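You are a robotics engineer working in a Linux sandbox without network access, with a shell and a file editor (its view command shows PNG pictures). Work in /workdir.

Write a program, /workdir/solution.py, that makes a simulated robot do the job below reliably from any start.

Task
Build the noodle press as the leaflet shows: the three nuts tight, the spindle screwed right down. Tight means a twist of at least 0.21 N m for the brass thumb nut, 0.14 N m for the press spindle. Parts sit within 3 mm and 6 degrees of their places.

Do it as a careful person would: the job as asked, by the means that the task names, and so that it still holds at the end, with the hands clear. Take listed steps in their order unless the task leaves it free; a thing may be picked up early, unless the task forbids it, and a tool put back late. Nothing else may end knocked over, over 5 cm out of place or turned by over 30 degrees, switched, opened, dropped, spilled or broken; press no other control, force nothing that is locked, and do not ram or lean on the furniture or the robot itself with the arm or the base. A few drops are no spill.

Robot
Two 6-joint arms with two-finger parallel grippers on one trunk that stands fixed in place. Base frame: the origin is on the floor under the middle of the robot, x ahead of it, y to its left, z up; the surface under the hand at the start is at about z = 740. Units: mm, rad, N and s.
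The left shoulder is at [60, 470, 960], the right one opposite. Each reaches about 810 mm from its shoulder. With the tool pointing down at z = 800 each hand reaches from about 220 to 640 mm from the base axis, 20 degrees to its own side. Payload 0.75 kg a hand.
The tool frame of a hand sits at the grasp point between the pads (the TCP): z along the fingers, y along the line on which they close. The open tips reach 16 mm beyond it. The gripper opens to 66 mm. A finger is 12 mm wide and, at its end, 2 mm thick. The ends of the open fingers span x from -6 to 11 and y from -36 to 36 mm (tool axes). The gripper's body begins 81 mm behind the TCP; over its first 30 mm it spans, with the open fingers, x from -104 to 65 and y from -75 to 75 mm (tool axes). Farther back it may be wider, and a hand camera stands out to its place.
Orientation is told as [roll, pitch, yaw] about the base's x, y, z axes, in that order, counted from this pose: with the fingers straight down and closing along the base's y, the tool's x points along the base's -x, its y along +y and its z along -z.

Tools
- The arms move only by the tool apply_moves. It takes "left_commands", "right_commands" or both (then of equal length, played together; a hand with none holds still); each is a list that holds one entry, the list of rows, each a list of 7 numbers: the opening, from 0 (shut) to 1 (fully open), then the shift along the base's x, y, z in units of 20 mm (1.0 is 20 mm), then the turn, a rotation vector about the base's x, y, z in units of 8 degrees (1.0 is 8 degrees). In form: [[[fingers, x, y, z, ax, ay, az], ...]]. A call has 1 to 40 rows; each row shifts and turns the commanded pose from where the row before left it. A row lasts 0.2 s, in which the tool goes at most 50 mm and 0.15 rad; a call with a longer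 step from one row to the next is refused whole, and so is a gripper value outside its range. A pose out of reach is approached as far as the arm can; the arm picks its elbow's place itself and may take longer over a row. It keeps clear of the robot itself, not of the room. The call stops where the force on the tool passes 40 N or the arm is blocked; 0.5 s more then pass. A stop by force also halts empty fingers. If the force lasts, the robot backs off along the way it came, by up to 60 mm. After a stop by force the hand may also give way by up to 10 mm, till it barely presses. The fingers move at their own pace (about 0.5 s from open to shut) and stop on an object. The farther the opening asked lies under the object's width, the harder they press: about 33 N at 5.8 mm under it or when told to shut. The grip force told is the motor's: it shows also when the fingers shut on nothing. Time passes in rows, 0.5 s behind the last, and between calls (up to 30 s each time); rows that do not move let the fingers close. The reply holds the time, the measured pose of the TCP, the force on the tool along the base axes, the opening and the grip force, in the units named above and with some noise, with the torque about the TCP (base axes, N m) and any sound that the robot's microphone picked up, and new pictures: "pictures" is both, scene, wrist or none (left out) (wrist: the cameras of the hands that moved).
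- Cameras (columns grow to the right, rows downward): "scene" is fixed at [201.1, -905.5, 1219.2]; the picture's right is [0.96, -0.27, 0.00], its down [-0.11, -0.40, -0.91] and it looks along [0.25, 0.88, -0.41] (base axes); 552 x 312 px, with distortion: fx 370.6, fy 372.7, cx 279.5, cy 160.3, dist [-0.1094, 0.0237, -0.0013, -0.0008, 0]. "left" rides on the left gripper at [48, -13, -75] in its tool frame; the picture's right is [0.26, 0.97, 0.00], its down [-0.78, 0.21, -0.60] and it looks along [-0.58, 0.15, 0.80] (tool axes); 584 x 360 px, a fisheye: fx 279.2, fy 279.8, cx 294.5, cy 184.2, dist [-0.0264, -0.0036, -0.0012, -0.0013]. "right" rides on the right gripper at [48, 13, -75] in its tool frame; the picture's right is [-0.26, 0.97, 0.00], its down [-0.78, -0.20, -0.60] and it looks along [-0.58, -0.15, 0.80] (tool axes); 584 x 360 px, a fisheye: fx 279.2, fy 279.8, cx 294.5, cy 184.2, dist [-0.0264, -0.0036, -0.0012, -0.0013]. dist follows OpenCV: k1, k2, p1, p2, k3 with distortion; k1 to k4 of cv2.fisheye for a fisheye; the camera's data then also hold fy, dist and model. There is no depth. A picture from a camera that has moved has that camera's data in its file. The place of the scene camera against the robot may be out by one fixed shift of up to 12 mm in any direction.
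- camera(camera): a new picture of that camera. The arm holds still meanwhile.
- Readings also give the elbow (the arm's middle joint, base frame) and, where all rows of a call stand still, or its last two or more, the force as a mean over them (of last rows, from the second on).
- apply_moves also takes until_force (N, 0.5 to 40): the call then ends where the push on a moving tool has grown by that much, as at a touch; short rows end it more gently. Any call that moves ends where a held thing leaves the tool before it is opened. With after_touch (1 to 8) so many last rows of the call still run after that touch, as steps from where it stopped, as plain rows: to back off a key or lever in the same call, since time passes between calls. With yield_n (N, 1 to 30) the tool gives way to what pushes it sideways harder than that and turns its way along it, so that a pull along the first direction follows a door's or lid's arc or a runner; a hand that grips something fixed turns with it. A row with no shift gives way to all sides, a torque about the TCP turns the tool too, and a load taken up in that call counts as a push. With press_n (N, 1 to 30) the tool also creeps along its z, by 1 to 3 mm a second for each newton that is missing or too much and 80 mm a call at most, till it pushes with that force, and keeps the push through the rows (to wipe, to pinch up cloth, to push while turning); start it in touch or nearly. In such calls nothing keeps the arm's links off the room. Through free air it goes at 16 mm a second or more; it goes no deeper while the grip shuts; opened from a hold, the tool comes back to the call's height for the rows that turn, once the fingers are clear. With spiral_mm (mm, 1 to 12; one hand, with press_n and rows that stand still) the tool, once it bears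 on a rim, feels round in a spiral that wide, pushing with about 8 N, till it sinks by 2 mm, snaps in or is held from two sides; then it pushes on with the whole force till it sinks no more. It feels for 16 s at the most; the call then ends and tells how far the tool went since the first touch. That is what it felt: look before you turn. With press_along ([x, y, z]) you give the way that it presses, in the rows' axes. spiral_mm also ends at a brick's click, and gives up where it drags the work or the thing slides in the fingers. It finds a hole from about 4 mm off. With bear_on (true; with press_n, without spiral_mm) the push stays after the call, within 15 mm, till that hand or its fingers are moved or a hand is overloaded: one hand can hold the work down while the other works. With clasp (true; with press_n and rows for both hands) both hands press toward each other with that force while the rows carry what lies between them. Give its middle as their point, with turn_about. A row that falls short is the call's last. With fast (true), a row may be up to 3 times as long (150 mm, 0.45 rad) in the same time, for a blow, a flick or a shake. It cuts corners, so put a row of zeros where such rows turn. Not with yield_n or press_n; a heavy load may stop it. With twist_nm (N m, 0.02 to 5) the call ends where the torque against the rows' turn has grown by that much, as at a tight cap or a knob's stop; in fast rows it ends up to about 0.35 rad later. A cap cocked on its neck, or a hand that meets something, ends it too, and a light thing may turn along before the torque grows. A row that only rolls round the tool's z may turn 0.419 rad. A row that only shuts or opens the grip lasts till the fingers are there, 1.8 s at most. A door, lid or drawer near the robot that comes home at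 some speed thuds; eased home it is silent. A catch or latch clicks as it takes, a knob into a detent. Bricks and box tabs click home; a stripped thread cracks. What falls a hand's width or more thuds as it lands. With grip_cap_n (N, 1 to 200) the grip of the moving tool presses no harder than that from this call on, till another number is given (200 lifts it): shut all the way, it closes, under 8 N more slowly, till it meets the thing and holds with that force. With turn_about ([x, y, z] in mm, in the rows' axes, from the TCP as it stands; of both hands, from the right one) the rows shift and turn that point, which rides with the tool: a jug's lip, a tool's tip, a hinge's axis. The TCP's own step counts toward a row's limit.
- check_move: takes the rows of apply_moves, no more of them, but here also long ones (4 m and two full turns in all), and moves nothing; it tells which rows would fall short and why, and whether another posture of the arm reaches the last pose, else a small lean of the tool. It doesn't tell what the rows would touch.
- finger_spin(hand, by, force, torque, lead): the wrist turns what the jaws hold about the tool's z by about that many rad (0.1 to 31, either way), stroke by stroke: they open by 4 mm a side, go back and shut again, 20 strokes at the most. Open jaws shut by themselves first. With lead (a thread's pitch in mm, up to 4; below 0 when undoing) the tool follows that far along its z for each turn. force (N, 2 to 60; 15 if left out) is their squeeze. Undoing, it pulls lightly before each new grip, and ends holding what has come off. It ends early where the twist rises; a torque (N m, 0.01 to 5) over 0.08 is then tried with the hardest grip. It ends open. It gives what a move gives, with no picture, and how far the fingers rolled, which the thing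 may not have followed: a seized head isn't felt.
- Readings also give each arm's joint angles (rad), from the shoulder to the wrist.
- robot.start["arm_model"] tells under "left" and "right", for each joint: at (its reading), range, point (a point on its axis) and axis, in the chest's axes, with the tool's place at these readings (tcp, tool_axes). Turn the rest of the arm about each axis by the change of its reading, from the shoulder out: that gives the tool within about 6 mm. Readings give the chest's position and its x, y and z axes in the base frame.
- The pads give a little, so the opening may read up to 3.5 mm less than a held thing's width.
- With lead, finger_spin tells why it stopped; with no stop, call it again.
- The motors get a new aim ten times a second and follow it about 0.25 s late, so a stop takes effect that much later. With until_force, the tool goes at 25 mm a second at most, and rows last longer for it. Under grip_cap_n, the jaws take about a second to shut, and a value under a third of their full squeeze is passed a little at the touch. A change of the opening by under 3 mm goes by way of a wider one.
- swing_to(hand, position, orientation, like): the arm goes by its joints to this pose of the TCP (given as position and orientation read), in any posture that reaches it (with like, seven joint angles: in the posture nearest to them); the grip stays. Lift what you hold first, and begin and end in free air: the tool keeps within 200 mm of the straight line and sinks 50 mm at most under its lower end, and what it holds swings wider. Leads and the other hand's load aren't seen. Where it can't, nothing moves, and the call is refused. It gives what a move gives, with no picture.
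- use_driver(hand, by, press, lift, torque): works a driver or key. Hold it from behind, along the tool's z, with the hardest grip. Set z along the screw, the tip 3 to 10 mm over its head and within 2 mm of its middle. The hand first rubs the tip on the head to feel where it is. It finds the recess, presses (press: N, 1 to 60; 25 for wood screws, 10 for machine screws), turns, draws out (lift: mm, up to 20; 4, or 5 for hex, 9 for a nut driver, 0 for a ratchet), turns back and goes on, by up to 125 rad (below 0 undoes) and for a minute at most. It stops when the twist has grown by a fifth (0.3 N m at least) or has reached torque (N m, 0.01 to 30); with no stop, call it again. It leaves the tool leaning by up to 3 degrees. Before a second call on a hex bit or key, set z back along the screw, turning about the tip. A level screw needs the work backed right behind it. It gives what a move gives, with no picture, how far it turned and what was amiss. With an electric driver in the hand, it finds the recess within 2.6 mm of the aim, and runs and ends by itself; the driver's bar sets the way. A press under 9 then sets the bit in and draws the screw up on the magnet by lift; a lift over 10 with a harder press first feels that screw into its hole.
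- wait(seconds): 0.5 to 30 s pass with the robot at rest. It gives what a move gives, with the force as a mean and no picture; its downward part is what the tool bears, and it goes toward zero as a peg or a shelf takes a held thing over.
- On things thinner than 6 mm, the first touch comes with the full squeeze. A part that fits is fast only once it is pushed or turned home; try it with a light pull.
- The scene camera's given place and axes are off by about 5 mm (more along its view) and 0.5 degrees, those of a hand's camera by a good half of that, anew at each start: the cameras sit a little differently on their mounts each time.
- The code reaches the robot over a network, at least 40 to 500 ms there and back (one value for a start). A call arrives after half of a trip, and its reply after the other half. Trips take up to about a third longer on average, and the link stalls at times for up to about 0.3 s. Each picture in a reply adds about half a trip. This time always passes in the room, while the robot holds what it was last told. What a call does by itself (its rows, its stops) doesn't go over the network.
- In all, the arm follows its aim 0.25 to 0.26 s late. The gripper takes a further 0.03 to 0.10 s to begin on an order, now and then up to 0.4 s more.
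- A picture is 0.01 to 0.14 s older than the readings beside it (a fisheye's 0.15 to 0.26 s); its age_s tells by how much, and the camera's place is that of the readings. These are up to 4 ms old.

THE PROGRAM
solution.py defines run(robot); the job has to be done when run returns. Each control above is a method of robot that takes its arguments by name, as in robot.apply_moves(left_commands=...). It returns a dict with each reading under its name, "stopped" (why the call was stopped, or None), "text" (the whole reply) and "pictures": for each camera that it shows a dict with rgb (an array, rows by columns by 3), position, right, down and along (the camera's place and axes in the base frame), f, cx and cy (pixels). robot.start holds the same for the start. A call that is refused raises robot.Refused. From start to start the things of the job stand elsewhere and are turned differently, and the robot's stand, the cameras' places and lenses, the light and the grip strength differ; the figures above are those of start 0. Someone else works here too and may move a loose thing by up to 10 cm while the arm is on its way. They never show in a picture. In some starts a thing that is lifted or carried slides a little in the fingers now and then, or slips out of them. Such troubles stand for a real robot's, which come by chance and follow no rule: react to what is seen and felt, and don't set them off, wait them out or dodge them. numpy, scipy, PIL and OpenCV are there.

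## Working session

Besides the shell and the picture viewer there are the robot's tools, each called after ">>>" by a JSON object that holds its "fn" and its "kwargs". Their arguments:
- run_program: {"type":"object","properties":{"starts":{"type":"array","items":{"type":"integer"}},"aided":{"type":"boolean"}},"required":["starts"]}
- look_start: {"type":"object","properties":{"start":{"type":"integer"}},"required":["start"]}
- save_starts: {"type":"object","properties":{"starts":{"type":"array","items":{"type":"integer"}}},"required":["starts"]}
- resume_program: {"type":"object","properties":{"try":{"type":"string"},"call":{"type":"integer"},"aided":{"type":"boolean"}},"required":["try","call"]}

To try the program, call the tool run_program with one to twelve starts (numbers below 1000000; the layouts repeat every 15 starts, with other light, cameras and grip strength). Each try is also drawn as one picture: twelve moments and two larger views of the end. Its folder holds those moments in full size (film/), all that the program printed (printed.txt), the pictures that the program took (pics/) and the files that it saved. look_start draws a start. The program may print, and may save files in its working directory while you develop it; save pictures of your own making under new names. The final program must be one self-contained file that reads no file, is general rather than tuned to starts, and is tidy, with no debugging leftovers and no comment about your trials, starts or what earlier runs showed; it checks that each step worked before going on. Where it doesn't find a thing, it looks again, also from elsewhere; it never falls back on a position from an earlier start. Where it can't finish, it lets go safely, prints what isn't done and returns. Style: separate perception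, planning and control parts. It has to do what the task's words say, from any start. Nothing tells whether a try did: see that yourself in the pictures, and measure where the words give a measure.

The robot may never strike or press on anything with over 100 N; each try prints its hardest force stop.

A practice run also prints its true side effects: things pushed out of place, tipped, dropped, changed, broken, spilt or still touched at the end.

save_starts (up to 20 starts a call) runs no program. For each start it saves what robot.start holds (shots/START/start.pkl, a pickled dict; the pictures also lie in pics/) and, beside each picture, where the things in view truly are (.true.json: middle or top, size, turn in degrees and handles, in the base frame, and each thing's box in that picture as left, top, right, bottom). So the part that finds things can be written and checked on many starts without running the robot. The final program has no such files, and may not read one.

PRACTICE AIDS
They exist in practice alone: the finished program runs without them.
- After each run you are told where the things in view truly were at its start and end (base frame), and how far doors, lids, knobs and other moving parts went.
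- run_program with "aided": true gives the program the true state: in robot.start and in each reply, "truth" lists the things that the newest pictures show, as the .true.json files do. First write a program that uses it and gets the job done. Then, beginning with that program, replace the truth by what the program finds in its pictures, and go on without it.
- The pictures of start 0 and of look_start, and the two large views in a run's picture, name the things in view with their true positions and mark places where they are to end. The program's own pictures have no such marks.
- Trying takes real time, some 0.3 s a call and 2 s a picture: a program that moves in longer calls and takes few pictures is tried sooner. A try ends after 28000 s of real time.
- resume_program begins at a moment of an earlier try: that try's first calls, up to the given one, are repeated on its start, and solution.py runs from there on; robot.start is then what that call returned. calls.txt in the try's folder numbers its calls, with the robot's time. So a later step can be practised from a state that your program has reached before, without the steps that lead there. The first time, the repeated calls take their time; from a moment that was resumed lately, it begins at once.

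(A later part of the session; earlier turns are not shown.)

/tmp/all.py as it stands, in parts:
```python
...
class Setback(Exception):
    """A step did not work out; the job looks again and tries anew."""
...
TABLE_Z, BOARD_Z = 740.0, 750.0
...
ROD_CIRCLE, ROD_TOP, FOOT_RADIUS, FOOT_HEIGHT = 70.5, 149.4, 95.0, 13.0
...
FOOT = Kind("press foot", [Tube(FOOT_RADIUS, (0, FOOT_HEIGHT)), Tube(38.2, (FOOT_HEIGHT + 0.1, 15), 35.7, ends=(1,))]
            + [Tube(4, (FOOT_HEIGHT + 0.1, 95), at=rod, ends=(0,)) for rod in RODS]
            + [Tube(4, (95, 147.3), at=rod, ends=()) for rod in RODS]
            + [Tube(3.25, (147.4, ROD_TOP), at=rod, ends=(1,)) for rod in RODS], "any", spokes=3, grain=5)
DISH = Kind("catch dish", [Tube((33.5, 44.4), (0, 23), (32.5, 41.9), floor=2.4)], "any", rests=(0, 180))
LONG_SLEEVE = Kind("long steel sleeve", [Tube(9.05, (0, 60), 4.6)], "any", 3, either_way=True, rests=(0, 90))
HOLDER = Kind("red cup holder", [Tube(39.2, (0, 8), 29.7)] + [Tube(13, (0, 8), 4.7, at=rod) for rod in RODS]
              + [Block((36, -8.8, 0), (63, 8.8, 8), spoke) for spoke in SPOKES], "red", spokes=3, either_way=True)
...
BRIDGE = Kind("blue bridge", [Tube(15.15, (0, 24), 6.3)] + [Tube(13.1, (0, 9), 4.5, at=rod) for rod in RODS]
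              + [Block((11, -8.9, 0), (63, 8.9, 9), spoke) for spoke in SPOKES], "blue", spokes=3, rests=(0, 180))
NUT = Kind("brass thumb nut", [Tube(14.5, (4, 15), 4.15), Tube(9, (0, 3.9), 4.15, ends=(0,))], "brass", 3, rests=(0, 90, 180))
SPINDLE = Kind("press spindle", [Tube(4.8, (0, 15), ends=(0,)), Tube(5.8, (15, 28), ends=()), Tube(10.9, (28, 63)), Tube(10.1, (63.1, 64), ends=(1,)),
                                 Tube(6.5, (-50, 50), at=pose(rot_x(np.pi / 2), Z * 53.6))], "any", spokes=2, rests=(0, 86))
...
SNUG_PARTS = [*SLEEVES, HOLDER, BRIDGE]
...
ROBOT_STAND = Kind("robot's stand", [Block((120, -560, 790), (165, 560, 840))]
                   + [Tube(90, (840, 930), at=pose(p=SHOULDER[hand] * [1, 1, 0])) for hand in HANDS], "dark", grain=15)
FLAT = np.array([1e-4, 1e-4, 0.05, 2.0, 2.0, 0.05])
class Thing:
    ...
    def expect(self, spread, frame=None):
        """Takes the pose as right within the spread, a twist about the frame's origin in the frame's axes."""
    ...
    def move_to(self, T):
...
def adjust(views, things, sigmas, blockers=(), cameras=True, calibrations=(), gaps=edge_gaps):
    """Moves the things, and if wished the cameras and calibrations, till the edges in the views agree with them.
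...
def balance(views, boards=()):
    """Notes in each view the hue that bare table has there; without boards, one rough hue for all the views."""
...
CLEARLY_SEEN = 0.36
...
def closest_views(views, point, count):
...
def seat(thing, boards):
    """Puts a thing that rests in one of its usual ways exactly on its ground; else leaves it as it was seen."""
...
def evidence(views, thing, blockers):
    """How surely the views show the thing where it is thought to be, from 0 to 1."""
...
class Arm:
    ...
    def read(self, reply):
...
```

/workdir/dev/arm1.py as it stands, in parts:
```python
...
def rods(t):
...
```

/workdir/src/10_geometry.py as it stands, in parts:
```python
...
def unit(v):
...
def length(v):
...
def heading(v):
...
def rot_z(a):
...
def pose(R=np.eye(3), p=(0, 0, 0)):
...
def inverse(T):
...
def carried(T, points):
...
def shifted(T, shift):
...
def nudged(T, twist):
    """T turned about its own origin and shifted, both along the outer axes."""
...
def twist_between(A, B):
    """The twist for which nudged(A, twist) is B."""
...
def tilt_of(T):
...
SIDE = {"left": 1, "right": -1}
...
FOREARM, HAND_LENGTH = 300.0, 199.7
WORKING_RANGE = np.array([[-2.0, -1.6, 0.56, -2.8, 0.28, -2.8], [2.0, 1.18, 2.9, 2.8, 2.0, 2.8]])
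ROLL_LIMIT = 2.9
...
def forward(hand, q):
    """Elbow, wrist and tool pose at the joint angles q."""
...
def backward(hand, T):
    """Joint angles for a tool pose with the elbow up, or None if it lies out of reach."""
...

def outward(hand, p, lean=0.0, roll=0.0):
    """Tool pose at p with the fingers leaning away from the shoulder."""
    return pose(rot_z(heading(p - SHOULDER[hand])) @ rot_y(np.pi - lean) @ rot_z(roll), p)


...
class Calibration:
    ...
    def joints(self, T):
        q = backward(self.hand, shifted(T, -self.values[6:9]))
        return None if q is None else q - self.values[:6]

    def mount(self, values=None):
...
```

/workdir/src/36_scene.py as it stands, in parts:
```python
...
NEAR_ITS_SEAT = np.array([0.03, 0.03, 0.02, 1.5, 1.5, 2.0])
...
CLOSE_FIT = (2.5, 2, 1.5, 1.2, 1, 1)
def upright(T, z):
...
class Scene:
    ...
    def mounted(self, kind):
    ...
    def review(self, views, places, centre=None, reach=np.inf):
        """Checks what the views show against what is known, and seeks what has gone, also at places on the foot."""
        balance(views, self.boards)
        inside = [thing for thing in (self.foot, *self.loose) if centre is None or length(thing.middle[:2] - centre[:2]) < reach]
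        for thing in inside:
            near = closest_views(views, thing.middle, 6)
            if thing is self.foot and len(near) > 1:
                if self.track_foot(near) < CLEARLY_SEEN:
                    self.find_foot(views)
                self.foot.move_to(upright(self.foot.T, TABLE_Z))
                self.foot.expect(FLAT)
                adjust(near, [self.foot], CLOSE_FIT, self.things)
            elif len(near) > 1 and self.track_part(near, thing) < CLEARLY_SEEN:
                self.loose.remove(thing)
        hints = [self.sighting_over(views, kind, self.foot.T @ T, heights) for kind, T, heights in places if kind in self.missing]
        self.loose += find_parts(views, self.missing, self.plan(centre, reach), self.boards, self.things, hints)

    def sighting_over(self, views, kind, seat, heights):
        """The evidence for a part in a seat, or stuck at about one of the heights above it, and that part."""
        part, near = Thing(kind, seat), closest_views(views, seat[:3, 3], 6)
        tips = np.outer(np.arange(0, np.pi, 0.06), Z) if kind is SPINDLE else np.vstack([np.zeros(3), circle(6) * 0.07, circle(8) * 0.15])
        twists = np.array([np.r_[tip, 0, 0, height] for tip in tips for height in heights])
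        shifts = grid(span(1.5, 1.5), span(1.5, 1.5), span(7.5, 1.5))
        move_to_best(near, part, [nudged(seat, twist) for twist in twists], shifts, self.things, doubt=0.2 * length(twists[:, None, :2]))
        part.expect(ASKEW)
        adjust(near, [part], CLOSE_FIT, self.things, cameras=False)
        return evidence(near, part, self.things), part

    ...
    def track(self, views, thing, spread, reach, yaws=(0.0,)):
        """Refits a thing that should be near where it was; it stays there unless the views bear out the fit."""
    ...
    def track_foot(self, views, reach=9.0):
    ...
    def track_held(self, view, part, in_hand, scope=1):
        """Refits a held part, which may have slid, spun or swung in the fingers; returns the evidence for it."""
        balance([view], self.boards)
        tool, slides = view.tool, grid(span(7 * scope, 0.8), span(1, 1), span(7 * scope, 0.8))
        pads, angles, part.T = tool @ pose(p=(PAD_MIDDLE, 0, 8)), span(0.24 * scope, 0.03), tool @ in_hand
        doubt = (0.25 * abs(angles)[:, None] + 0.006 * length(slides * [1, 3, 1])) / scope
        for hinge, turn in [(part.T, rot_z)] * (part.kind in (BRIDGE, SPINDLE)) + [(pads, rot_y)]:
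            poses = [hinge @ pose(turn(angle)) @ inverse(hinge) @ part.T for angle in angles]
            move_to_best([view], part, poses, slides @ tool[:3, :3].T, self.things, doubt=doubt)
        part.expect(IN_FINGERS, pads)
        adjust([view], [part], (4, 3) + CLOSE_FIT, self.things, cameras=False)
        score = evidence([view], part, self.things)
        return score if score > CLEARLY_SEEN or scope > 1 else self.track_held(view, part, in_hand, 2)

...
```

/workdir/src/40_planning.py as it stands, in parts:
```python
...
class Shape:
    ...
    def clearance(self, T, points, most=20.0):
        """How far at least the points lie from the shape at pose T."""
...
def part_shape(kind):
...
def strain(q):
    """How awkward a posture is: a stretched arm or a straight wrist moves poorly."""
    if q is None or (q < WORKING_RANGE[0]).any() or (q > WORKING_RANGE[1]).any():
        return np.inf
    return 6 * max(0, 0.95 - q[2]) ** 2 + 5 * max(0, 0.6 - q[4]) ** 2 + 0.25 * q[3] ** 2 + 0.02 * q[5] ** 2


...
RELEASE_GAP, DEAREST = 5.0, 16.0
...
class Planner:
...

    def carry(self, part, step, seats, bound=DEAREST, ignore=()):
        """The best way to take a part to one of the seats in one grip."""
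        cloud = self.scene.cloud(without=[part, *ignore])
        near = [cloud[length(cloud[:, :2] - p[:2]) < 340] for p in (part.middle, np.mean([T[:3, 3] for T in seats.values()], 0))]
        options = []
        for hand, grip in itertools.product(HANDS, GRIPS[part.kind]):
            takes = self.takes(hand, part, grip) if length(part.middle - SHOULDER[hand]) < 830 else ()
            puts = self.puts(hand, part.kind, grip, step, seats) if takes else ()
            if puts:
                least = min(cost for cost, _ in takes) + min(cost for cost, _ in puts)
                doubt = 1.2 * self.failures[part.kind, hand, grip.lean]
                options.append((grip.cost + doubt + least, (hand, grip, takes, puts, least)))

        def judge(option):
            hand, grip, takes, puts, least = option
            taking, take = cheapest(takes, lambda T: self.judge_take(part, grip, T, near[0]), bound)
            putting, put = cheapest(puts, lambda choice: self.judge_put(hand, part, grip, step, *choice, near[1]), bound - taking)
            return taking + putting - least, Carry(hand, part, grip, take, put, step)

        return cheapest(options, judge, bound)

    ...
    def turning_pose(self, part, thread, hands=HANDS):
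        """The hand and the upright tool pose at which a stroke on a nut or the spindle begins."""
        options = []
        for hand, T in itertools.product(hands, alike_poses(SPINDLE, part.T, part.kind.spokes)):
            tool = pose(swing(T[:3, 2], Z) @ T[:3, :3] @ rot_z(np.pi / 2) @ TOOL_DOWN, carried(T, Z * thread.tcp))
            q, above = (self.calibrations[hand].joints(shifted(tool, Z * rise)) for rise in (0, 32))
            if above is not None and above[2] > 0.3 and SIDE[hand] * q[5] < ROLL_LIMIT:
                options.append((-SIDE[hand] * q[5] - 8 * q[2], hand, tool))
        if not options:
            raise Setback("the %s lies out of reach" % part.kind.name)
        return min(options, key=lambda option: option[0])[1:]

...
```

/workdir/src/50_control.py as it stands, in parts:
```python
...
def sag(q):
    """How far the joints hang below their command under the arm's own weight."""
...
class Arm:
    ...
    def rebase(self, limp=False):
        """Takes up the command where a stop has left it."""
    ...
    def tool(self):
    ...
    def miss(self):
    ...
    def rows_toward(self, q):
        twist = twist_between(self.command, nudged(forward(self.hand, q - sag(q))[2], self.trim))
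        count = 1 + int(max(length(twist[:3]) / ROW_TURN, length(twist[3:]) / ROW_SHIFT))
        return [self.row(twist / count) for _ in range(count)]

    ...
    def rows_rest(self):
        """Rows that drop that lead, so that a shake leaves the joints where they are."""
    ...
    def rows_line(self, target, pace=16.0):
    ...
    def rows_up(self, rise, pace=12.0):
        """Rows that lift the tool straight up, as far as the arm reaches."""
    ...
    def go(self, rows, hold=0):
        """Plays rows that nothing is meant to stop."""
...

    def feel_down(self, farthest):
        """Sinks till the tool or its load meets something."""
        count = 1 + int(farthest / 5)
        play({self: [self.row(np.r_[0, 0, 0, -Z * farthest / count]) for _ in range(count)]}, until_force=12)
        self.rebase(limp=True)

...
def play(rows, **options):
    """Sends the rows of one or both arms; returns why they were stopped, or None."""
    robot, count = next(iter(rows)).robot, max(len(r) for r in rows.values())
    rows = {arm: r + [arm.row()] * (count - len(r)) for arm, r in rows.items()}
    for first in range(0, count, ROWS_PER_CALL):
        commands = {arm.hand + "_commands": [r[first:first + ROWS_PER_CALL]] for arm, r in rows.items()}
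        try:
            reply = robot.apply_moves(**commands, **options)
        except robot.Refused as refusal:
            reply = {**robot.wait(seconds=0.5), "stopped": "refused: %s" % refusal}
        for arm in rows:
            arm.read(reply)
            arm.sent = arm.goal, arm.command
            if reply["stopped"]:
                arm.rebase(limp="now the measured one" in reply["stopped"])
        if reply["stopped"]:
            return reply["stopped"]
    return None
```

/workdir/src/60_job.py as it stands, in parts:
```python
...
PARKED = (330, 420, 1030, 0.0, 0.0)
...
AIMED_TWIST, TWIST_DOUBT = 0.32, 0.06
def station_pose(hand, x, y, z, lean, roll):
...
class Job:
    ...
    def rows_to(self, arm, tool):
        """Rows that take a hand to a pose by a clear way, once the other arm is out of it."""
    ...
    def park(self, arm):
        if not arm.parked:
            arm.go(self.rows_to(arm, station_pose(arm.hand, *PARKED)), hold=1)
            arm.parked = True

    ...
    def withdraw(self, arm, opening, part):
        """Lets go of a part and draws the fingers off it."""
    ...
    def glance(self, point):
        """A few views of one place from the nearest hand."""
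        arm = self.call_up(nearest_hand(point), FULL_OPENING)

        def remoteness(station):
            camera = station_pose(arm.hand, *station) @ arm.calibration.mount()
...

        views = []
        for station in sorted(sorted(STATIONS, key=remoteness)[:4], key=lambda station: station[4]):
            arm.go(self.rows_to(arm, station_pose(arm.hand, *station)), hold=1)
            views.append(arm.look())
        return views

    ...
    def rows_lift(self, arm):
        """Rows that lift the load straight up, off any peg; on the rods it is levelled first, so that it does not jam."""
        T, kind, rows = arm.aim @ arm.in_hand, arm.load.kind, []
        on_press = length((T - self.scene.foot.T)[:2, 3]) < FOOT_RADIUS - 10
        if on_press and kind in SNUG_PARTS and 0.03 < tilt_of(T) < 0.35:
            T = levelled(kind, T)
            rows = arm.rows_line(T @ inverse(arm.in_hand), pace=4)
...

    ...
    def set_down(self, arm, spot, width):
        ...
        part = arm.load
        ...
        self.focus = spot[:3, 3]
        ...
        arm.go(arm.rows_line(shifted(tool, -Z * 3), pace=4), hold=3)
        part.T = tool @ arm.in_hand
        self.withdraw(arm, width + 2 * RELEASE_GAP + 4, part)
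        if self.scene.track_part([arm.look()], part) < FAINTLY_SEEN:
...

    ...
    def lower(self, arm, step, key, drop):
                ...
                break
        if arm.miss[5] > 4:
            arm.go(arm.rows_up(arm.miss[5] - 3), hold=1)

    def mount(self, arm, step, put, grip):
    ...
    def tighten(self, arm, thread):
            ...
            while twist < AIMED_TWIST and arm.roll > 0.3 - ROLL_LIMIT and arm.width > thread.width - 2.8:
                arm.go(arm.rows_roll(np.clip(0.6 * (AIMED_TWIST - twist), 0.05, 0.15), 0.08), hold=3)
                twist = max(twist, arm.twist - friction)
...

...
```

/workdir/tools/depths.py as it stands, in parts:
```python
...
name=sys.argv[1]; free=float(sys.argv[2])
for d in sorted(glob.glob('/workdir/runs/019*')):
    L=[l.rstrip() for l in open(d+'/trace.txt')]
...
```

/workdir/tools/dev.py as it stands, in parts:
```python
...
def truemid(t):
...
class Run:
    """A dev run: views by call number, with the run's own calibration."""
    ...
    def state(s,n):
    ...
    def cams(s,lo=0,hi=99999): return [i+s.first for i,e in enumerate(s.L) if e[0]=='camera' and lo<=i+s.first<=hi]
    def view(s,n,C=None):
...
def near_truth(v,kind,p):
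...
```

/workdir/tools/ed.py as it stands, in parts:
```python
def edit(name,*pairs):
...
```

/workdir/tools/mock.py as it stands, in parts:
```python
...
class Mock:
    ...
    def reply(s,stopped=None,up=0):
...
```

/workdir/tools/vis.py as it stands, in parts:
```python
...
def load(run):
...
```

```bash
cd /workdir; for r in runs/021_start*; do echo $r; grep -A400 "SCREW press spindle" $r/trace.txt | grep -B3 "tighten" | grep -v close | cut -c1-250; done; for r in runs/021_start*; do python - $r <<'E'
import sys,re
L=open(sys.argv[1]+'/trace.txt').read().split('\n');out=[]
for l in L:
    m=re.search(r'CARRY (\w+) (.*?) \(.*lean (\d+)>(\d+)',l)
    if m: k=m[2].split()[-1 if 'sleeve' not in m[2] else 0]; n=0; ln=m[4]
    if 'push, miss' in l: n+=1
    if ' entered' in l or 'does not go into' in l: out.append('%s%s:%d%s'%(k[:5],'('+ln+')' if n>2 else '',n,'!'*('not go' in l)))
print(sys.argv[1][-2:],' '.join(out))
E
done
```

```text
runs/021_start75
 765 1648.2    stroke [('-1.55', '-0.30', 'w21.2', '(0.0,0.0,0.0)(0.0,0.0,0.0)')] {'twist_nm': 0.145}
 765 1648.2    stopped: stopped in row 11 (left hand): the torque grew by the amount asked; the commanded pose is now the measured one ['-0.30'] {'twist_nm': 0.145}
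 787 1682.7    tighten 0.66 1.54:0.08:38.1 1.54:-0.03:21.1 1.40:0.32:21.1 1.35:0.31:21.1 1.30:0.26:20.9 1.25:0.29:20.9 1.20:0.18:21.1 1.15:0.22:21.1 1.10:0.26:21.1 1.05:0.30:21.1 1.00:0.32:20.9 0.95:0.30:20.9 0.90:0.24:20.9 0.85:0.19:21.1 0.81:0.33:2
runs/021_start76
 865 1889.5    stroke [('-0.45', '-0.26', 'w21.2', '(0.0,0.0,0.0)(0.0,0.0,0.0)')] {'twist_nm': 0.145}
 865 1889.5    stopped: stopped in row 5 (right hand): the torque grew by the amount asked; the commanded pose is now the measured one ['-0.26'] {'twist_nm': 0.145}
 888 1925.8    tighten 0.78 2.65:0.09:38.2 2.64:0.12:20.9 2.50:0.33:20.9 2.45:0.31:20.9 2.41:0.31:20.9 2.36:0.27:20.9 2.30:0.23:20.9 2.25:0.24:20.9 2.20:0.24:20.9 2.16:0.26:20.9 2.11:0.33:20.9 2.06:0.26:20.9 2.01:0.29:20.9 1.96:0.21:20.9 1.90:0.22:20
runs/021_start79
 928 2390.6    stroke [('-0.10', '-0.19', 'w21.2', '(0.0,0.0,0.0)(0.0,0.0,0.0)')] {'twist_nm': 0.145}
 928 2390.6    stopped: stopped in row 3 (right hand): the torque grew by the amount asked; the commanded pose is now the measured one ['-0.19'] {'twist_nm': 0.145}
 947 2426.1    tighten 0.69 -0.16:0.06:38.0 -0.16:0.11:21.0 -0.31:0.31:21.0 -0.36:0.21:20.8 -0.40:0.18:20.7 -0.46:0.22:20.5 -0.51:0.29:20.5 -0.56:0.10:20.2 -0.61:0.26:20.0 -0.65:0.23:20.0 -0.71:0.31:20.0 -0.75:0.32:19.8 -0.79:0.74:20.0 miss (-4.9,-1.
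runs/021_start80
 716 1518.7    stroke [('-2.81', '0.09', 'w21.0', '(0.0,0.0,0.0)(0.0,0.0,0.0)')] {'twist_nm': 0.145}
 716 1518.7    stopped: stopped in row 16 (right hand): the torque grew by the amount asked; the commanded pose is now the measured one ['0.09'] {'twist_nm': 0.145}
 731 1541.3    tighten 0.34 0.24:0.06:38.1 0.24:0.04:21.0 0.10:0.23:21.0 0.01:0.25:21.0 -0.06:0.30:21.0 -0.11:0.31:21.0 -0.16:0.32:21.0 -0.21:0.32:21.0 -0.27:0.26:21.0 -0.31:0.26:21.0 -0.37:0.23:21.0 -0.40:0.40:21.0 miss (-0.7,-0.6,-1.6)(-0.4,-0.2,0.
runs/021_start81
 816 1688.0    stroke [('-0.30', '-0.19', 'w21.3', '(0.0,0.0,0.0)(0.0,0.0,0.0)')] {'twist_nm': 0.145}
 816 1688.0    stopped: stopped in row 5 (right hand): the torque grew by the amount asked; the commanded pose is now the measured one ['-0.19'] {'twist_nm': 0.145}
 829 1705.2    tighten 0.46 -0.35:0.04:38.1 -0.35:0.03:21.1 -0.50:0.20:21.0 -0.59:0.14:21.1 -0.69:0.21:21.1 -0.78:0.24:21.0 -0.86:0.17:21.0 -0.92:0.28:21.0 -0.97:0.30:21.0 -1.02:0.50:21.4 miss (-0.3,-0.4,2.0)(1.4,-0.5,1.1)
runs/021_start82
runs/021_start83
 842 1809.6    stroke [('-2.11', '-0.28', 'w21.1', '(0.0,0.0,0.0)(0.0,0.0,0.0)')] {'twist_nm': 0.145}
 842 1809.6    stopped: stopped in row 13 (right hand): the torque grew by the amount asked; the commanded pose is now the measured one ['-0.28'] {'twist_nm': 0.145}
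 864 1844.3    tighten 0.49 0.98:0.01:38.2 0.98:0.09:21.0 0.84:0.25:21.0 0.78:0.26:21.0 0.74:0.22:21.0 0.68:0.22:21.0 0.64:0.21:21.0 0.59:0.28:21.0 0.54:0.29:21.0 0.49:0.31:21.0 0.44:0.27:21.0 0.39:0.21:21.0 0.34:0.21:21.0 0.30:0.29:21.1 0.25:0.32:21
runs/021_start84
 684 1446.6    stroke [('0.06', '-0.34', 'w20.9', '(0.0,0.0,0.0)(0.0,0.0,0.0)')] {'twist_nm': 0.145}
 684 1446.6    stopped: stopped in row 3 (right hand): the torque grew by the amount asked; the commanded pose is now the measured one ['-0.34'] {'twist_nm': 0.145}
 699 1466.2    tighten 0.34 -0.01:0.05:37.9 -0.01:0.08:20.9 -0.14:0.34:20.9 -0.20:0.34:20.9 -0.25:0.29:20.9 -0.30:0.24:20.9 -0.36:0.21:20.9 -0.41:0.31:20.9 -0.46:0.35:21.1 -0.50:0.33:20.9 -0.56:0.27:20.9 -0.60:0.39:21.1 miss (-1.7,-0.1,2.6)(-0.9,-1.4
runs/021_start86
 626 1299.7    stroke [('-2.67', '-0.32', 'w21.1', '(0.0,0.0,0.0)(0.0,0.0,0.0)')] {'twist_nm': 0.145}
 626 1299.7    stopped: stopped in row 16 (right hand): the torque grew by the amount asked; the commanded pose is now the measured one ['-0.32'] {'twist_nm': 0.145}
 644 1327.6    tighten 0.42 0.42:0.08:38.1 0.42:0.05:21.1 0.28:0.31:20.8 0.23:0.28:20.8 0.17:0.27:21.1 0.11:0.31:21.1 0.06:0.35:21.1 0.01:0.36:20.8 -0.04:0.32:20.8 -0.09:0.30:20.8 -0.14:0.24:21.1 -0.19:0.27:21.1 -0.22:0.50:21.1 miss (1.3,1.3,-1.0)(0.
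runs/021_start87
 977 2115.7    stroke [('-0.06', '-0.22', 'w20.9', '(0.0,0.0,0.0)(0.0,0.0,0.0)')] {'twist_nm': 0.145}
 977 2115.7    stopped: stopped in row 3 (right hand): the torque grew by the amount asked; the commanded pose is now the measured one ['-0.22'] {'twist_nm': 0.145}
 990 2132.4    tighten 0.61 -0.12:0.07:38.0 -0.12:0.02:20.9 -0.26:0.29:20.9 -0.32:0.31:20.9 -0.37:0.29:20.8 -0.43:0.25:20.9 -0.48:0.21:20.8 -0.53:0.15:20.9 -0.58:0.27:20.9 -0.62:0.68:21.1 miss (1.4,0.6,1.7)(-0.1,-1.9,1.9)
runs/021_start88
 734 1559.3    stroke [('0.00', '-0.25', 'w20.8', '(0.0,0.0,0.0)(0.0,0.0,0.0)')] {'twist_nm': 0.145}
 734 1559.3    stopped: stopped in row 3 (right hand): the torque grew by the amount asked; the commanded pose is now the measured one ['-0.25'] {'twist_nm': 0.145}
 746 1575.4    tighten 0.68 -0.07:0.07:37.8 -0.07:0.03:21.1 -0.21:0.28:20.8 -0.28:0.30:20.8 -0.33:0.26:20.8 -0.39:0.31:20.8 -0.44:0.24:21.1 -0.50:0.31:21.1 -0.54:0.76:21.1 miss (1.2,0.7,-0.3)(-0.1,-2.3,1.6)
runs/021_start92
 786 1715.7    stroke [('-0.50', '-0.27', 'w21.1', '(0.0,0.0,0.0)(0.0,0.0,0.0)')] {'twist_nm': 0.145}
 786 1715.7    stopped: stopped in row 5 (right hand): the torque grew by the amount asked; the commanded pose is now the measured one ['-0.27'] {'twist_nm': 0.145}
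 803 1743.5    tighten 0.38 2.59:0.08:38.2 2.59:0.09:21.1 2.45:0.28:20.9 2.38:0.24:20.9 2.30:0.21:20.9 2.24:0.23:21.1 2.17:0.27:21.1 2.10:0.26:20.9 2.03:0.21:20.9 1.96:0.33:21.1 1.91:0.32:21.1 1.86:0.46:21.3 miss (1.6,-0.3,2.9)(1.0,0.6,1.1)
75 dish:2 long:1 long:1 long:1 holde:1 cup:1 pisto:1 short:1 short:1 short:1 bridg:1 nut:1 nut:1 nut:1 spind:1
76 dish:1 long:1 long:1 long:1 holde:1 cup:1 pisto:1 short:1 short:1 short:1 bridg:1 nut:1 nut:1 nut:1 spind:1
79 dish:1 long:1 long:1 long:1 holde:1 cup:1 pisto:1 short:1 short:1 short:1 bridg:1 nut:1 nut:1 nut(35):13! nut:1 spind:1
80 dish:1 long:1 long:1 long:1 holde:1 cup:1 pisto:1 short:1 short:1 short:1 bridg:1 nut:1 nut:1 nut:1 spind:1
81 dish:1 long:1 long:1 long:1 holde:1 cup:1 pisto:1 short:1 short:1 short:1 bridg:1 nut:1 nut:1 nut:1 spind:1
82 dish:1 long:1 long:1 long:1 holde:1 cup:1 pisto:1 short:1 short:1 short:1 bridg:1 nut:1 nut:2 nut:1 nut:1
83 dish:1 long:1 long:1 long:1 holde:1 cup:1 pisto:1 short:1 short:1 short:1 bridg:1 nut:1 nut:1 nut:2 spind:1
84 dish:1 long:1 long:1 long:1 holde:2 cup:1 pisto:1 short:1 short:1 short:1 bridg:1 nut:2 nut:1 nut:1 spind:1
86 dish:1 long:1 long:1 long:1 holde:1 cup:1 pisto:1 short:1 short:1 short:1 bridg:1 nut:1 nut:1 nut:1 spind:1
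87 dish:2 long:1 long:1 long:1 holde:1 cup:1 pisto:1 short:1 short:1 short:1 bridg:1 nut:1 nut:1 nut:1 nut:1 spind:1
88 dish:1 long:1 long:1 long:1 holde:2 cup:1 pisto:1 short:1 short:1 short:1 bridg:1 nut(12):3 nut:1 nut:1 spind:1
92 dish:1 long:1 long:1 long:1 holde:1 cup:1 pisto:1 short:1 short:1 short:1 bridg:1 nut:1 nut:2 nut:1 spind:1
```

```bash
cd /workdir; cat src/00_head.py src/42_drag.py; cat tools/mock.py; cat tools/build.py
```

```text
"""Builds the noodle press: perception, planning and control, then the job itself."""

import collections
import functools
import itertools
import math

import cv2
import numpy as np
from scipy.spatial import ConvexHull, cKDTree
from scipy.spatial.transform import Rotation

cv2.setNumThreads(1)


class Setback(Exception):
    """A step did not work out; the job looks again and tries anew."""




# ======================================================================================
# Planning: drawing the foot near enough for an upright hand to turn the nuts and the spindle
# ======================================================================================

NUT_REACH, SPINDLE_REACH = 570.0, 559.0
FOOT_GYRATION, DRAG_LAG = 60.0, 50.0
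Drag = collections.namedtuple("Drag", "hand rod tool shift track")


def overreach(centres, yaws, margin=0.0):
    """How far beyond an upright hand's reach the worst of the nuts and the spindle is, for poses of the foot."""
    def distance(points):
        return np.min([length(points - SHOULDER[hand][:2]) for hand in HANDS], 0)

    angles = np.add.outer([heading(spoke[:3, 0]) for spoke in SPOKES], yaws)
    rods = centres + ROD_CIRCLE * np.stack([np.cos(angles), np.sin(angles)], -1)
    return np.maximum(0, np.maximum(distance(rods).max(0) - NUT_REACH, distance(centres) - SPINDLE_REACH) + margin)


def trailed(centre, pin, shifts, count=12):
    """The tracks of the foot's centre, and how far it turns, when a rod is moved by each of the shifts."""
    angles, tracks = np.full(len(shifts), heading(pin - centre)), []
    for done in np.arange(1, count + 1) / count:
        angles = angles + ROD_CIRCLE * (np.cos(angles) * shifts[:, 1] - np.sin(angles) * shifts[:, 0]) / count / (ROD_CIRCLE ** 2 + FOOT_GYRATION ** 2)
        tracks.append(pin + done * shifts - ROD_CIRCLE * np.stack([np.cos(angles), np.sin(angles)], 1))
    return np.stack(tracks, 1), angles - heading(pin - centre)


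def board_gap(boards, points):
    local = [abs(carried(inverse(board.T), points @ np.eye(2, 3))[..., :2]) - BOARD_HALF for board in boards]
    return np.min([length(np.maximum(p, 0)) for p in local], 0)


def next_drag(planner, farthest=np.inf):
    """The pull at a rod that brings the foot best within reach; None if it is, and no farther than that from either arm."""
    scene = planner.scene
    centre, yaw = scene.foot.T[:2, 3], heading(scene.foot.T[:3, 0])
    if overreach(centre, yaw) == 0 and all(length(centre - SHOULDER[hand][:2]) < farthest for hand in HANDS):
        return None
    shifts, options = grid(np.arange(-200, 41, 8), span(96, 8)), []
    for index, rod in enumerate(RODS):
        tracks, turns = trailed(centre, (scene.foot.T @ rod)[:2, 3], shifts)
        ends, gaps = tracks[:, -1], board_gap(scene.boards, tracks) - FOOT_RADIUS
        cost = 0.25 * overreach(ends, yaw + turns, 10.0) + 0.01 * length(shifts)
        cost += sum((np.maximum(0, length(ends - SHOULDER[hand][:2]) - 560) / 80) ** 2 for hand in HANDS)
        cost += 0.5 * np.maximum(0, min(12, board_gap(scene.boards, centre) - FOOT_RADIUS) - gaps.min(1))
        cost += 0.2 * np.maximum(0, scene.low[0] + FOOT_RADIUS + 20 - ends[:, 0])
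        options += [(cost[i], (index, np.r_[shifts[i], 0], np.vstack([centre, tracks[i]]))) for i in np.argsort(cost)[:12]]
    cloud = scene.cloud(without=scene.loose)

    def judge(option):
        index, shift, track = option
        pin = scene.foot.T @ RODS[index]
        stack = [part.skin for part in scene.foot.riders if part.kind is not NUT]
        tips = max([TABLE_Z + 85] + [points[length(points[:, :2] - pin[:2, 3]) < 16, 2].max(initial=0) + 4 for points in stack])
        holds = []
        for hand, grip, T in itertools.product(HANDS, grips_at((0, 0, 0), Y, 8, [6], leans=LEANS[:7]), alike_poses(CUP, upright(pin, tips), 0)):
            tool = T @ grip.tool
            cost = planner.effort(hand, tool, shifted(tool, Z * (TABLE_Z + ROD_TOP + 20 - tips))) + 1.5 * (1 - (unit(shift) @ tool[:3, 1]) ** 2)
            if cost < np.inf:
                holds.append((cost + planner.effort(hand, shifted(tool, shift + DRAG_LAG * unit(shift)), shifted(tool, shift + Z * 90)), (hand, tool)))
        return cheapest(holds, lambda hold: (tightness(hand_shape(50).clearance(hold[1], cloud)), Drag(hold[0], index, hold[1], shift, track)))

    drag = cheapest(options, judge)[1]
    if drag is None:
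        raise Setback("no way to draw the foot nearer")
    return drag


def swept_ground(drag):
    """Points on the ground that the foot passes over."""
    return (drag.track[:, None] + np.vstack([circle(48) * r for r in (FOOT_RADIUS, 60, 25)])[:, :2]).reshape(-1, 2)


def clearing_carry(planner, drag):
    """A carry that takes a loose part out of the foot's way, or None if the way is free."""
    ground = swept_ground(drag)
    tree = cKDTree(ground)
    blocking = [part for part in planner.scene.loose if tree.query(part.skin[:, :2])[0].min() < 18 and part.skin[:, 2].min() < BOARD_Z - 3]
    if not blocking:
        return None
    carry = planner.move_aside(blocking, ground)
    if carry is None:
        raise Setback("no way to clear the foot's way")
    return carry
"""mock.py LAYOUT SEED TROUBLE : runs the job's logic against an ideal robot with random troubles"""
import sys
lay,seed,trouble=int(sys.argv[1]),int(sys.argv[2]),float(sys.argv[3])
exec(open('/workdir/tools/dev.py').read())
rng=np.random.default_rng(seed)
S,C=loadstate(pickle.load(open('/tmp/s_%d.pk'%(30+lay),'rb')))
start=readlog('/workdir/runs/019_start60')[0][2]; start={**start,'pictures':{h:picture(p) for h,p in start['pictures'].items()}}
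class Mock:
    class Refused(Exception): pass
    def __init__(s):
        s.start=start; s.T={h:pose_reading(start,h) for h in HANDS}; s.w={h:66. for h in HANDS}; s.t=0; s.n=0; s.strokes=0
        for h in HANDS: q=joint_reading(start,h); s.T[h]=forward(h,q-sag(q))[2]
    def reply(s,stopped=None,up=0):
        r={'stopped':stopped,'time_s':s.t}
        for h in HANDS:
            q=backward(h,shifted(s.T[h],Z*up))
            if q is None: print('UNREACHABLE',h,s.T[h][:3,3]); q=job.arms[h].goal
            q=q+sag(q); q[5]=job.arms[h].goal[5]+wrapped(q[5]-job.arms[h].goal[5]); T=forward(h,q)[2]
            r.update({h+'_position':T[:3,3],h+'_orientation':Rotation.from_matrix(T[:3,:3]@TOOL_DOWN).as_euler('xyz'),h+'_joint angles':np.insert(q,2,0),h+'_gripper_width':s.w[h],h+'_wrist_torque':-T[:3,2]*rng.uniform(0,.5)*(s.w[h]<30)})
        return r
    def apply_moves(s,left_commands=None,right_commands=None,**o):
        s.n+=1
        for h,c in (('left',left_commands),('right',right_commands)):
            if c:
                assert 1<=len(c[0])<=40
                for r in c[0]:
                    r=np.array(r); tw=np.r_[np.radians(r[4:]*8),r[1:4]*20]; roll=length(np.cross(unit(tw[:3]),s.T[h][:3,2]))<1e-3 and length(tw[3:])<1e-6
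                    assert 0<=r[0]<=1 and length(tw[3:])<=50 and length(tw[:3])<=(0.419 if roll else 0.15),r
                    s.T[h]=nudged(s.T[h],tw); s.w[h]=r[0]*66 if r[0]>0 else (s.w[h] if s.w[h]<60 and getattr(s,'shut'+h,0) else want[0]); setattr(s,'shut'+h,r[0]==0)
                s.t+=len(c[0])*.2+.5
        if 'twist_nm' in o:
            s.strokes+=1
            if s.strokes%7==0: return s.reply('the torque grew')
        if rng.random()<trouble*0.03: return s.reply('stopped by force')
        return s.reply(up=rng.choice([0,6,9,14],p=[1-trouble*.6,trouble*.3,trouble*.2,trouble*.1]))
    def wait(s,seconds): return s.reply()
    def camera(s,camera): return {'pictures':start['pictures']}
want=[8.]
_c=Arm.close_on
def close_on(s,w): want[0]=w-.5; return _c(s,w)
Arm.close_on=close_on
Scene.track=lambda s,*a,**k:0.1 if rng.random()<trouble*.02 else .7
def held(s,view,part,in_hand,scope=1):
    part.T=shifted(view.tool@in_hand,Z*(7 if rng.random()<trouble*.2 else 0)); return .7
Scene.track_held=held
Scene.track_seated=lambda s,*a:.7
def ts(s,view,part,lowest):
    part.T=shifted(lowest,Z*(1.5 if hasattr(part,'seen') else 9)); part.seen=1; return .7
Scene.track_screw=ts
def ff(s,view,rod,pin,turn):
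    s.foot.move_to(pose(rot_z(turn)@(s.foot.T@rod)[:3,:3],(*pin[:2],TABLE_Z))@inverse(rod)); return .7
Scene.follow_foot=ff
def review(s,*a):
    for k in s.missing: s.loose.append(Thing(k,job.planner.free_spots(Thing(k,np.eye(4)),['right'])[0]))
Scene.review=review
R=Mock(); job=Job(R); job.scene=S
for h in HANDS: C[h].picture=start['pictures'][h]; job.arms[h].calibration=C[h]
job.planner=Planner(S,C); t0=time.time(); job.run(); print('sim %.0f s, %d calls, cpu %.0f'%(R.t,R.n,time.time()-t0))
"""build.py [final | dev [RUN CALL] [+extra.py]]"""
import sys,glob,pickle,zlib,base64,re
src=''.join(open(f).read() for f in sorted(glob.glob('/workdir/src/*.py')))
a=[x for x in sys.argv[1:] if x[0]!='+']; extra=[x[1:] for x in sys.argv[1:] if x[0]=='+']
if a[0]=='dev':
    res=''
    if len(a)>1:
        D=pickle.load(open('/workdir/runs/%s/state_%04d.pk'%(a[1],int(a[2])),'rb')); D['n']=int(a[2])
        f=open('/workdir/runs/%s/log.pk'%a[1],'rb'); L=[]
        while True:
            try: L.append(pickle.load(f)[2])
            except Exception: break
        first=int(open('/workdir/runs/%s/trace.txt'%a[1]).readline().split()[0])
        last={}
        for r in L[:D['n']-first+1]: last.update({k:v for k,v in r.items() if k.startswith(('left_','right_'))})
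        D['last']=last
        res=base64.b64encode(zlib.compress(pickle.dumps(D))).decode()
    src+=''.join(open('/workdir/dev/%s.py'%n).read() for n in ('log','state','instr'))+'_RESUME = %r\n'%res+''.join(open(e).read() for e in extra)
compile(src,'solution.py','exec')
open('/workdir/solution.py','w').write(src); print(len(src.splitlines()),'lines')
```

```bash
cd /workdir; cat > /tmp/e.py <<'E'
exec(open('/workdir/tools/ed.py').read())
edit('10_geometry.py',
("WORKING_RANGE = np.array(", "JOINT_RANGE = np.array([[-3.04, -1.8, 0.26, -3.04, -1.82, -3.04], [3.04, 1.215, 3.09, 3.04, 2.19, 3.04]])\nWORKING_RANGE = np.array("),
('''def outward(hand, p, lean=0.0, roll=0.0):''','''def within(limits, q):
    return q is not None and bool(((limits[0] <= q) & (q <= limits[1])).all())


def outward(hand, p, lean=0.0, roll=0.0):'''),
('''        q = backward(self.hand, shifted(T, -self.values[6:9]))
        return None if q is None else q - self.values[:6]
''','''        """The readings at which the tool truly has that pose, or None if it lies out of reach."""
        q = backward(self.hand, shifted(T, -self.values[6:9]))
        return q - self.values[:6] if within(JOINT_RANGE + self.values[:6], q) else None
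'''))
edit('40_planning.py',
("    if q is None or (q < WORKING_RANGE[0]).any() or (q > WORKING_RANGE[1]).any():\n","    if not within(WORKING_RANGE, q):\n"),
("if above is not None and above[2] > 0.3 and SIDE[hand] * q[5] < ROLL_LIMIT:","if q is not None and above is not None and above[2] > 0.3 and SIDE[hand] * q[5] < ROLL_LIMIT:"),
('''    def carry(self, part, step, seats, bound=DEAREST, ignore=()):
        """The best way to take a part to one of the seats in one grip."""
''','''    def covered(self, part, ignore):
        """Whether another loose part lies over this one."""
        others = [other.skin for other in self.scene.loose if other is not part and other not in ignore]
        cloud = np.vstack(others + [ROBOT_STAND.skin]).astype(np.float32)
        return any(part_shape(part.kind).clearance(shifted(part.T, Z * rise), cloud) < -3.0 for rise in range(8, 130, 4))

    def carry(self, part, step, seats, bound=DEAREST, ignore=()):
        """The best way to take a part to one of the seats in one grip."""
        if self.covered(part, ignore):
            return np.inf, None
'''))
edit('50_control.py',
('''        twist = twist_between(self.command, nudged(forward(self.hand, q - sag(q))[2], self.trim))
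''','''        """Rows to the command that holds the joints at q; it is kept in reach, since the robot would cut it short."""
        trimmed = backward(self.hand, nudged(forward(self.hand, q - sag(q))[2], self.trim))
        twist = twist_between(self.command, forward(self.hand, np.clip(q if trimmed is None else trimmed, *JOINT_RANGE))[2])
'''),
('''    def feel_down(self, farthest):''','''    def travel(self, rows):
        """Plays rows through free air, where a wide miss tells that the command is not what it was thought to be."""
        self.go(rows, hold=1)
        if length(self.miss[3:]) > 25:
            self.rebase()

    def ease_off(self):
        """Takes back most of a downward push, with no lead that would lift the load."""
        q = self.calibration.joints(shifted(self.aim, Z * (self.miss[5] - 4)))
        if self.miss[5] > 6 and q is not None:
            self.goal = q
            self.go(self.rows_rest(), hold=1)

    def feel_down(self, farthest):'''),
(('''        for arm in rows:
            arm.read(reply)''',None),'''        stopped = reply["stopped"] or ("led out of its reach" if "out of reach" in reply["text"] else None)
        for arm in rows:
            arm.read(reply)
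            arm.sent = arm.goal, arm.command
            if stopped:
                arm.rebase(limp="now the measured one" in stopped)
        if stopped:
            return stopped
    return None
'''))
edit('36_scene.py',
("[(part.T, rot_z)] * (part.kind in (BRIDGE, SPINDLE))","[(part.T, rot_z)] * bool(part.kind.spokes)"),
('''                adjust(near, [self.foot], CLOSE_FIT, self.things)
''','''                adjust(near, [self.foot], CLOSE_FIT, self.things)
                self.review_dish(near)
'''),
('''    def sighting_over(''','''    def review_dish(self, views):
        """Counts the dish as loose again, with all that stands over it, if something has knocked it out of its shallow seat."""
        for dish in self.mounted(DISH) if not self.mounted(NUT) else ():
            before, score = dish.T, evidence(views, dish, self.things)
            clearer = self.track(views, dish, NEAR_ITS_SEAT, 45.0) > max(CLEARLY_SEEN, score + 0.1)
            if clearer and length((dish.T - self.foot.T)[:2, 3]) > 4.0:
                self.loose += [part for part in self.foot.riders if part.kind is not LONG_SLEEVE]
                self.foot.riders = self.mounted(LONG_SLEEVE)
            else:
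                dish.T = before

    def sighting_over('''))
edit('60_job.py',
("arm.go(self.rows_to(arm, station_pose(arm.hand, *PARKED)), hold=1)","arm.travel(self.rows_to(arm, station_pose(arm.hand, *PARKED)))"),
("arm.go(self.rows_to(arm, station_pose(arm.hand, *station)), hold=1)","arm.travel(self.rows_to(arm, station_pose(arm.hand, *station)))"),
('''        if arm.miss[5] > 4:
            arm.go(arm.rows_up(arm.miss[5] - 3), hold=1)
''','''        arm.ease_off()
'''),
('''        part.T = tool @ arm.in_hand
        self.withdraw(arm, width + 2''','''        if arm.miss[5] > 13:
            raise Setback("the %s does not get down to the ground" % part.kind.name)
        part.T = tool @ arm.in_hand
        self.withdraw(arm, width + 2'''),
('''        """Rows that lift the load straight up, off any peg; on the rods it is levelled first, so that it does not jam."""
        T, kind, rows = arm.aim @ arm.in_hand, arm.load.kind, []
        on_press = length((T - self.scene.foot.T)[:2, 3]) < FOOT_RADIUS - 10
        if on_press and kind in SNUG_PARTS and 0.03 < tilt_of(T) < 0.35:
''','''        """Rows that lift the load off any peg; first it is drawn out from under the holder, or levelled so as not to jam on the rods."""
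        T, kind, rows = arm.aim @ arm.in_hand, arm.load.kind, []
        outward = (carried(T, kind.middle) - self.scene.foot.middle) * [1, 1, 0]
        on_press, beyond = length(outward) < FOOT_RADIUS - 10, FOOT_RADIUS + kind.reach - length(outward)
        if self.scene.mounted(HOLDER) and T[2, 3] < BOARD_Z + 30 and beyond > 0:
            rows, on_press = arm.rows_up(12) + arm.rows_line(shifted(arm.aim, unit(outward) * beyond)), False
            T = arm.aim @ arm.in_hand
        elif on_press and kind in SNUG_PARTS and 0.03 < tilt_of(T) < 0.35:
'''),
("np.clip(0.6 * (AIMED_TWIST - twist), 0.05, 0.15)","np.clip(0.6 * (AIMED_TWIST - twist), 0.04, 0.15)"))
edit('tools/mock.py',("r={'stopped':stopped,","r={'stopped':stopped,'text':'',"))
E
python /tmp/e.py; cat > /tmp/a.py <<'E'
exec(open('/workdir/tools/dev.py').read())
R=Run('021_start87'); S,C=R.state(210); part=[p for p in S.loose if p.kind is HOLDER][0]
for n,mid in ((222,(348.5,-93.3,900.2)),(231,(347.9,-95.1,892.6)),(243,(345.7,-93.3,892.6))):
    v=R.view(n,C); t=near_truth(v,HOLDER,v.tool[:3,3])
    part.T=pose(rot_z(np.radians(-46.5)),np.array(mid)-HOLDER.middle)
    s=S.track_held(v,part,inverse(v.tool)@part.T); print(n,s,part.middle-truemid(t),np.degrees(heading(part.T[:,0])),t['yaw'],np.degrees(tilt_of(part.T)),t['tilt'])
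# dish reviews
for name in sorted(os.path.basename(r) for r in glob.glob('/workdir/runs/021*')+glob.glob('/workdir/runs/019*')):
    R=Run(name); L=open(R.dir+'/trace.txt').read().split('\n')
    rec=[int(l.split()[0]) for l in L if 'RECOVER' in l][1:]
    for n in rec[:6]:
        if not [m for m in R.states if m<=n]: continue
        S,C=R.state(n)
        if not S.mounted(DISH) or name<'020': continue
        end=min([m for m in R.states if m>n]+[n+40]); V=[R.view(c,C) for c in R.cams(n+1,end)][-18:]
        near=closest_views(V,S.foot.middle,6)
        if len(near)<2: continue
        balance(V,S.boards); S.track_foot(near); S.foot.move_to(upright(S.foot.T,TABLE_Z)); S.foot.expect(FLAT); adjust(near,[S.foot],CLOSE_FIT,S.things)
        d=S.mounted(DISH)[0]; e=evidence(near,d,S.things); t0=time.time(); s=S.track(near,d,NEAR_ITS_SEAT,45.)
        tr=[near_truth(v,DISH,d.middle) for v in near]; tf=[near_truth(v,FOOT,d.middle) for v in near]; tr=[t for t in tr if t]; tf=[t for t in tf if t]
        print(name,n,len(near),len(S.foot.riders),'%.2f -> %.2f'%(e,s),(d.T-S.foot.T)[:3,3],'true',np.subtract(tr[0]['centre'],tf[0]['centre'])[:2] if tr and tf else None,'%.1fs'%(time.time()-t0))
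E
OPENBLAS_NUM_THREADS=1 python /tmp/a.py
```

```text
222 0.7649785934388385 [-3.2  -0.2  -1.41] -50.99855285867751 -51.0 1.6200198644104402 1
231 0.7815986183645678 [-2.18 -0.43 -0.92] -52.58384587232228 -53.0 0.43861761083542905 0
243 0.7734925928353279 [-2.47  0.56 -0.86] -53.339113028814765 -53.0 0.3447008955121929 0
021_start75 290 3 8 0.58 -> 0.60 [ 0.34  0.87 14.53] true [-1.  0.] 0.1s
021_start75 307 3 8 0.62 -> 0.61 [ 0.37  0.28 13.58] true [-1.  0.] 0.1s
021_start76 172 3 3 0.58 -> 0.63 [-0.04  1.4  14.23] true [0. 0.] 0.1s
021_start76 185 3 3 0.54 -> 0.52 [ 1.04  0.67 12.1 ] true [0. 0.] 0.1s
021_start76 199 6 3 0.71 -> 0.74 [ 1.06  0.5  13.77] true [0. 0.] 0.2s
021_start76 235 6 3 0.78 -> 0.78 [ 0.71  0.21 13.94] true [0. 0.] 0.2s
021_start79 396 2 11 0.57 -> 0.56 [ 0.37  1.3  13.28] true [0. 1.] 0.0s
021_start79 555 2 13 0.51 -> 0.55 [ 0.28  1.28 13.26] true [0. 1.] 0.1s
021_start80 288 4 7 0.60 -> 0.60 [ 2.25  0.4  12.93] true [2. 0.] 0.1s
021_start81 365 3 11 0.65 -> 0.67 [ 0.74  0.59 12.69] true [1. 0.] 0.1s
021_start81 486 4 14 0.50 -> 0.52 [ 0.61  0.83 11.91] true [1. 1.] 0.1s
021_start82 356 6 11 0.52 -> 0.55 [ 0.54  0.76 11.9 ] true [0. 1.] 0.2s
021_start82 445 4 13 0.56 -> 0.60 [ 0.23  1.17 11.49] true [0. 1.] 0.1s
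021_start82 466 4 13 0.51 -> 0.57 [ 0.31  3.56 12.78] true [0. 1.] 0.2s
021_start82 494 2 13 0.41 -> 0.50 [ 1.41  3.06 14.5 ] true [0. 1.] 0.1s
021_start82 514 2 13 0.42 -> 0.53 [ 1.18  2.17 14.28] true [0. 1.] 0.1s
021_start82 599 4 14 0.57 -> 0.60 [ 0.53  1.31 11.77] true [0. 1.] 0.1s
021_start87 291 4 4 0.18 -> 0.50 [-20.62   0.88  17.17] true [-20.   1.] 0.1s
021_start87 303 6 4 0.23 -> 0.64 [-20.57   0.63  17.66] true [-20.   1.] 0.2s
021_start87 333 6 4 0.25 -> 0.61 [-20.64   0.8   17.33] true [-20.   1.] 0.2s
021_start87 381 4 4 0.26 -> 0.31 [ 5.22  6.44 14.8 ] true [-1.  6.] 0.1s
021_start87 599 3 13 0.17 -> 0.56 [-19.25  -3.    14.96] true [-19.  -2.] 0.1s
021_start92 280 3 9 0.57 -> 0.58 [-0.83  1.04 13.35] true [-1.  1.] 0.1s
```

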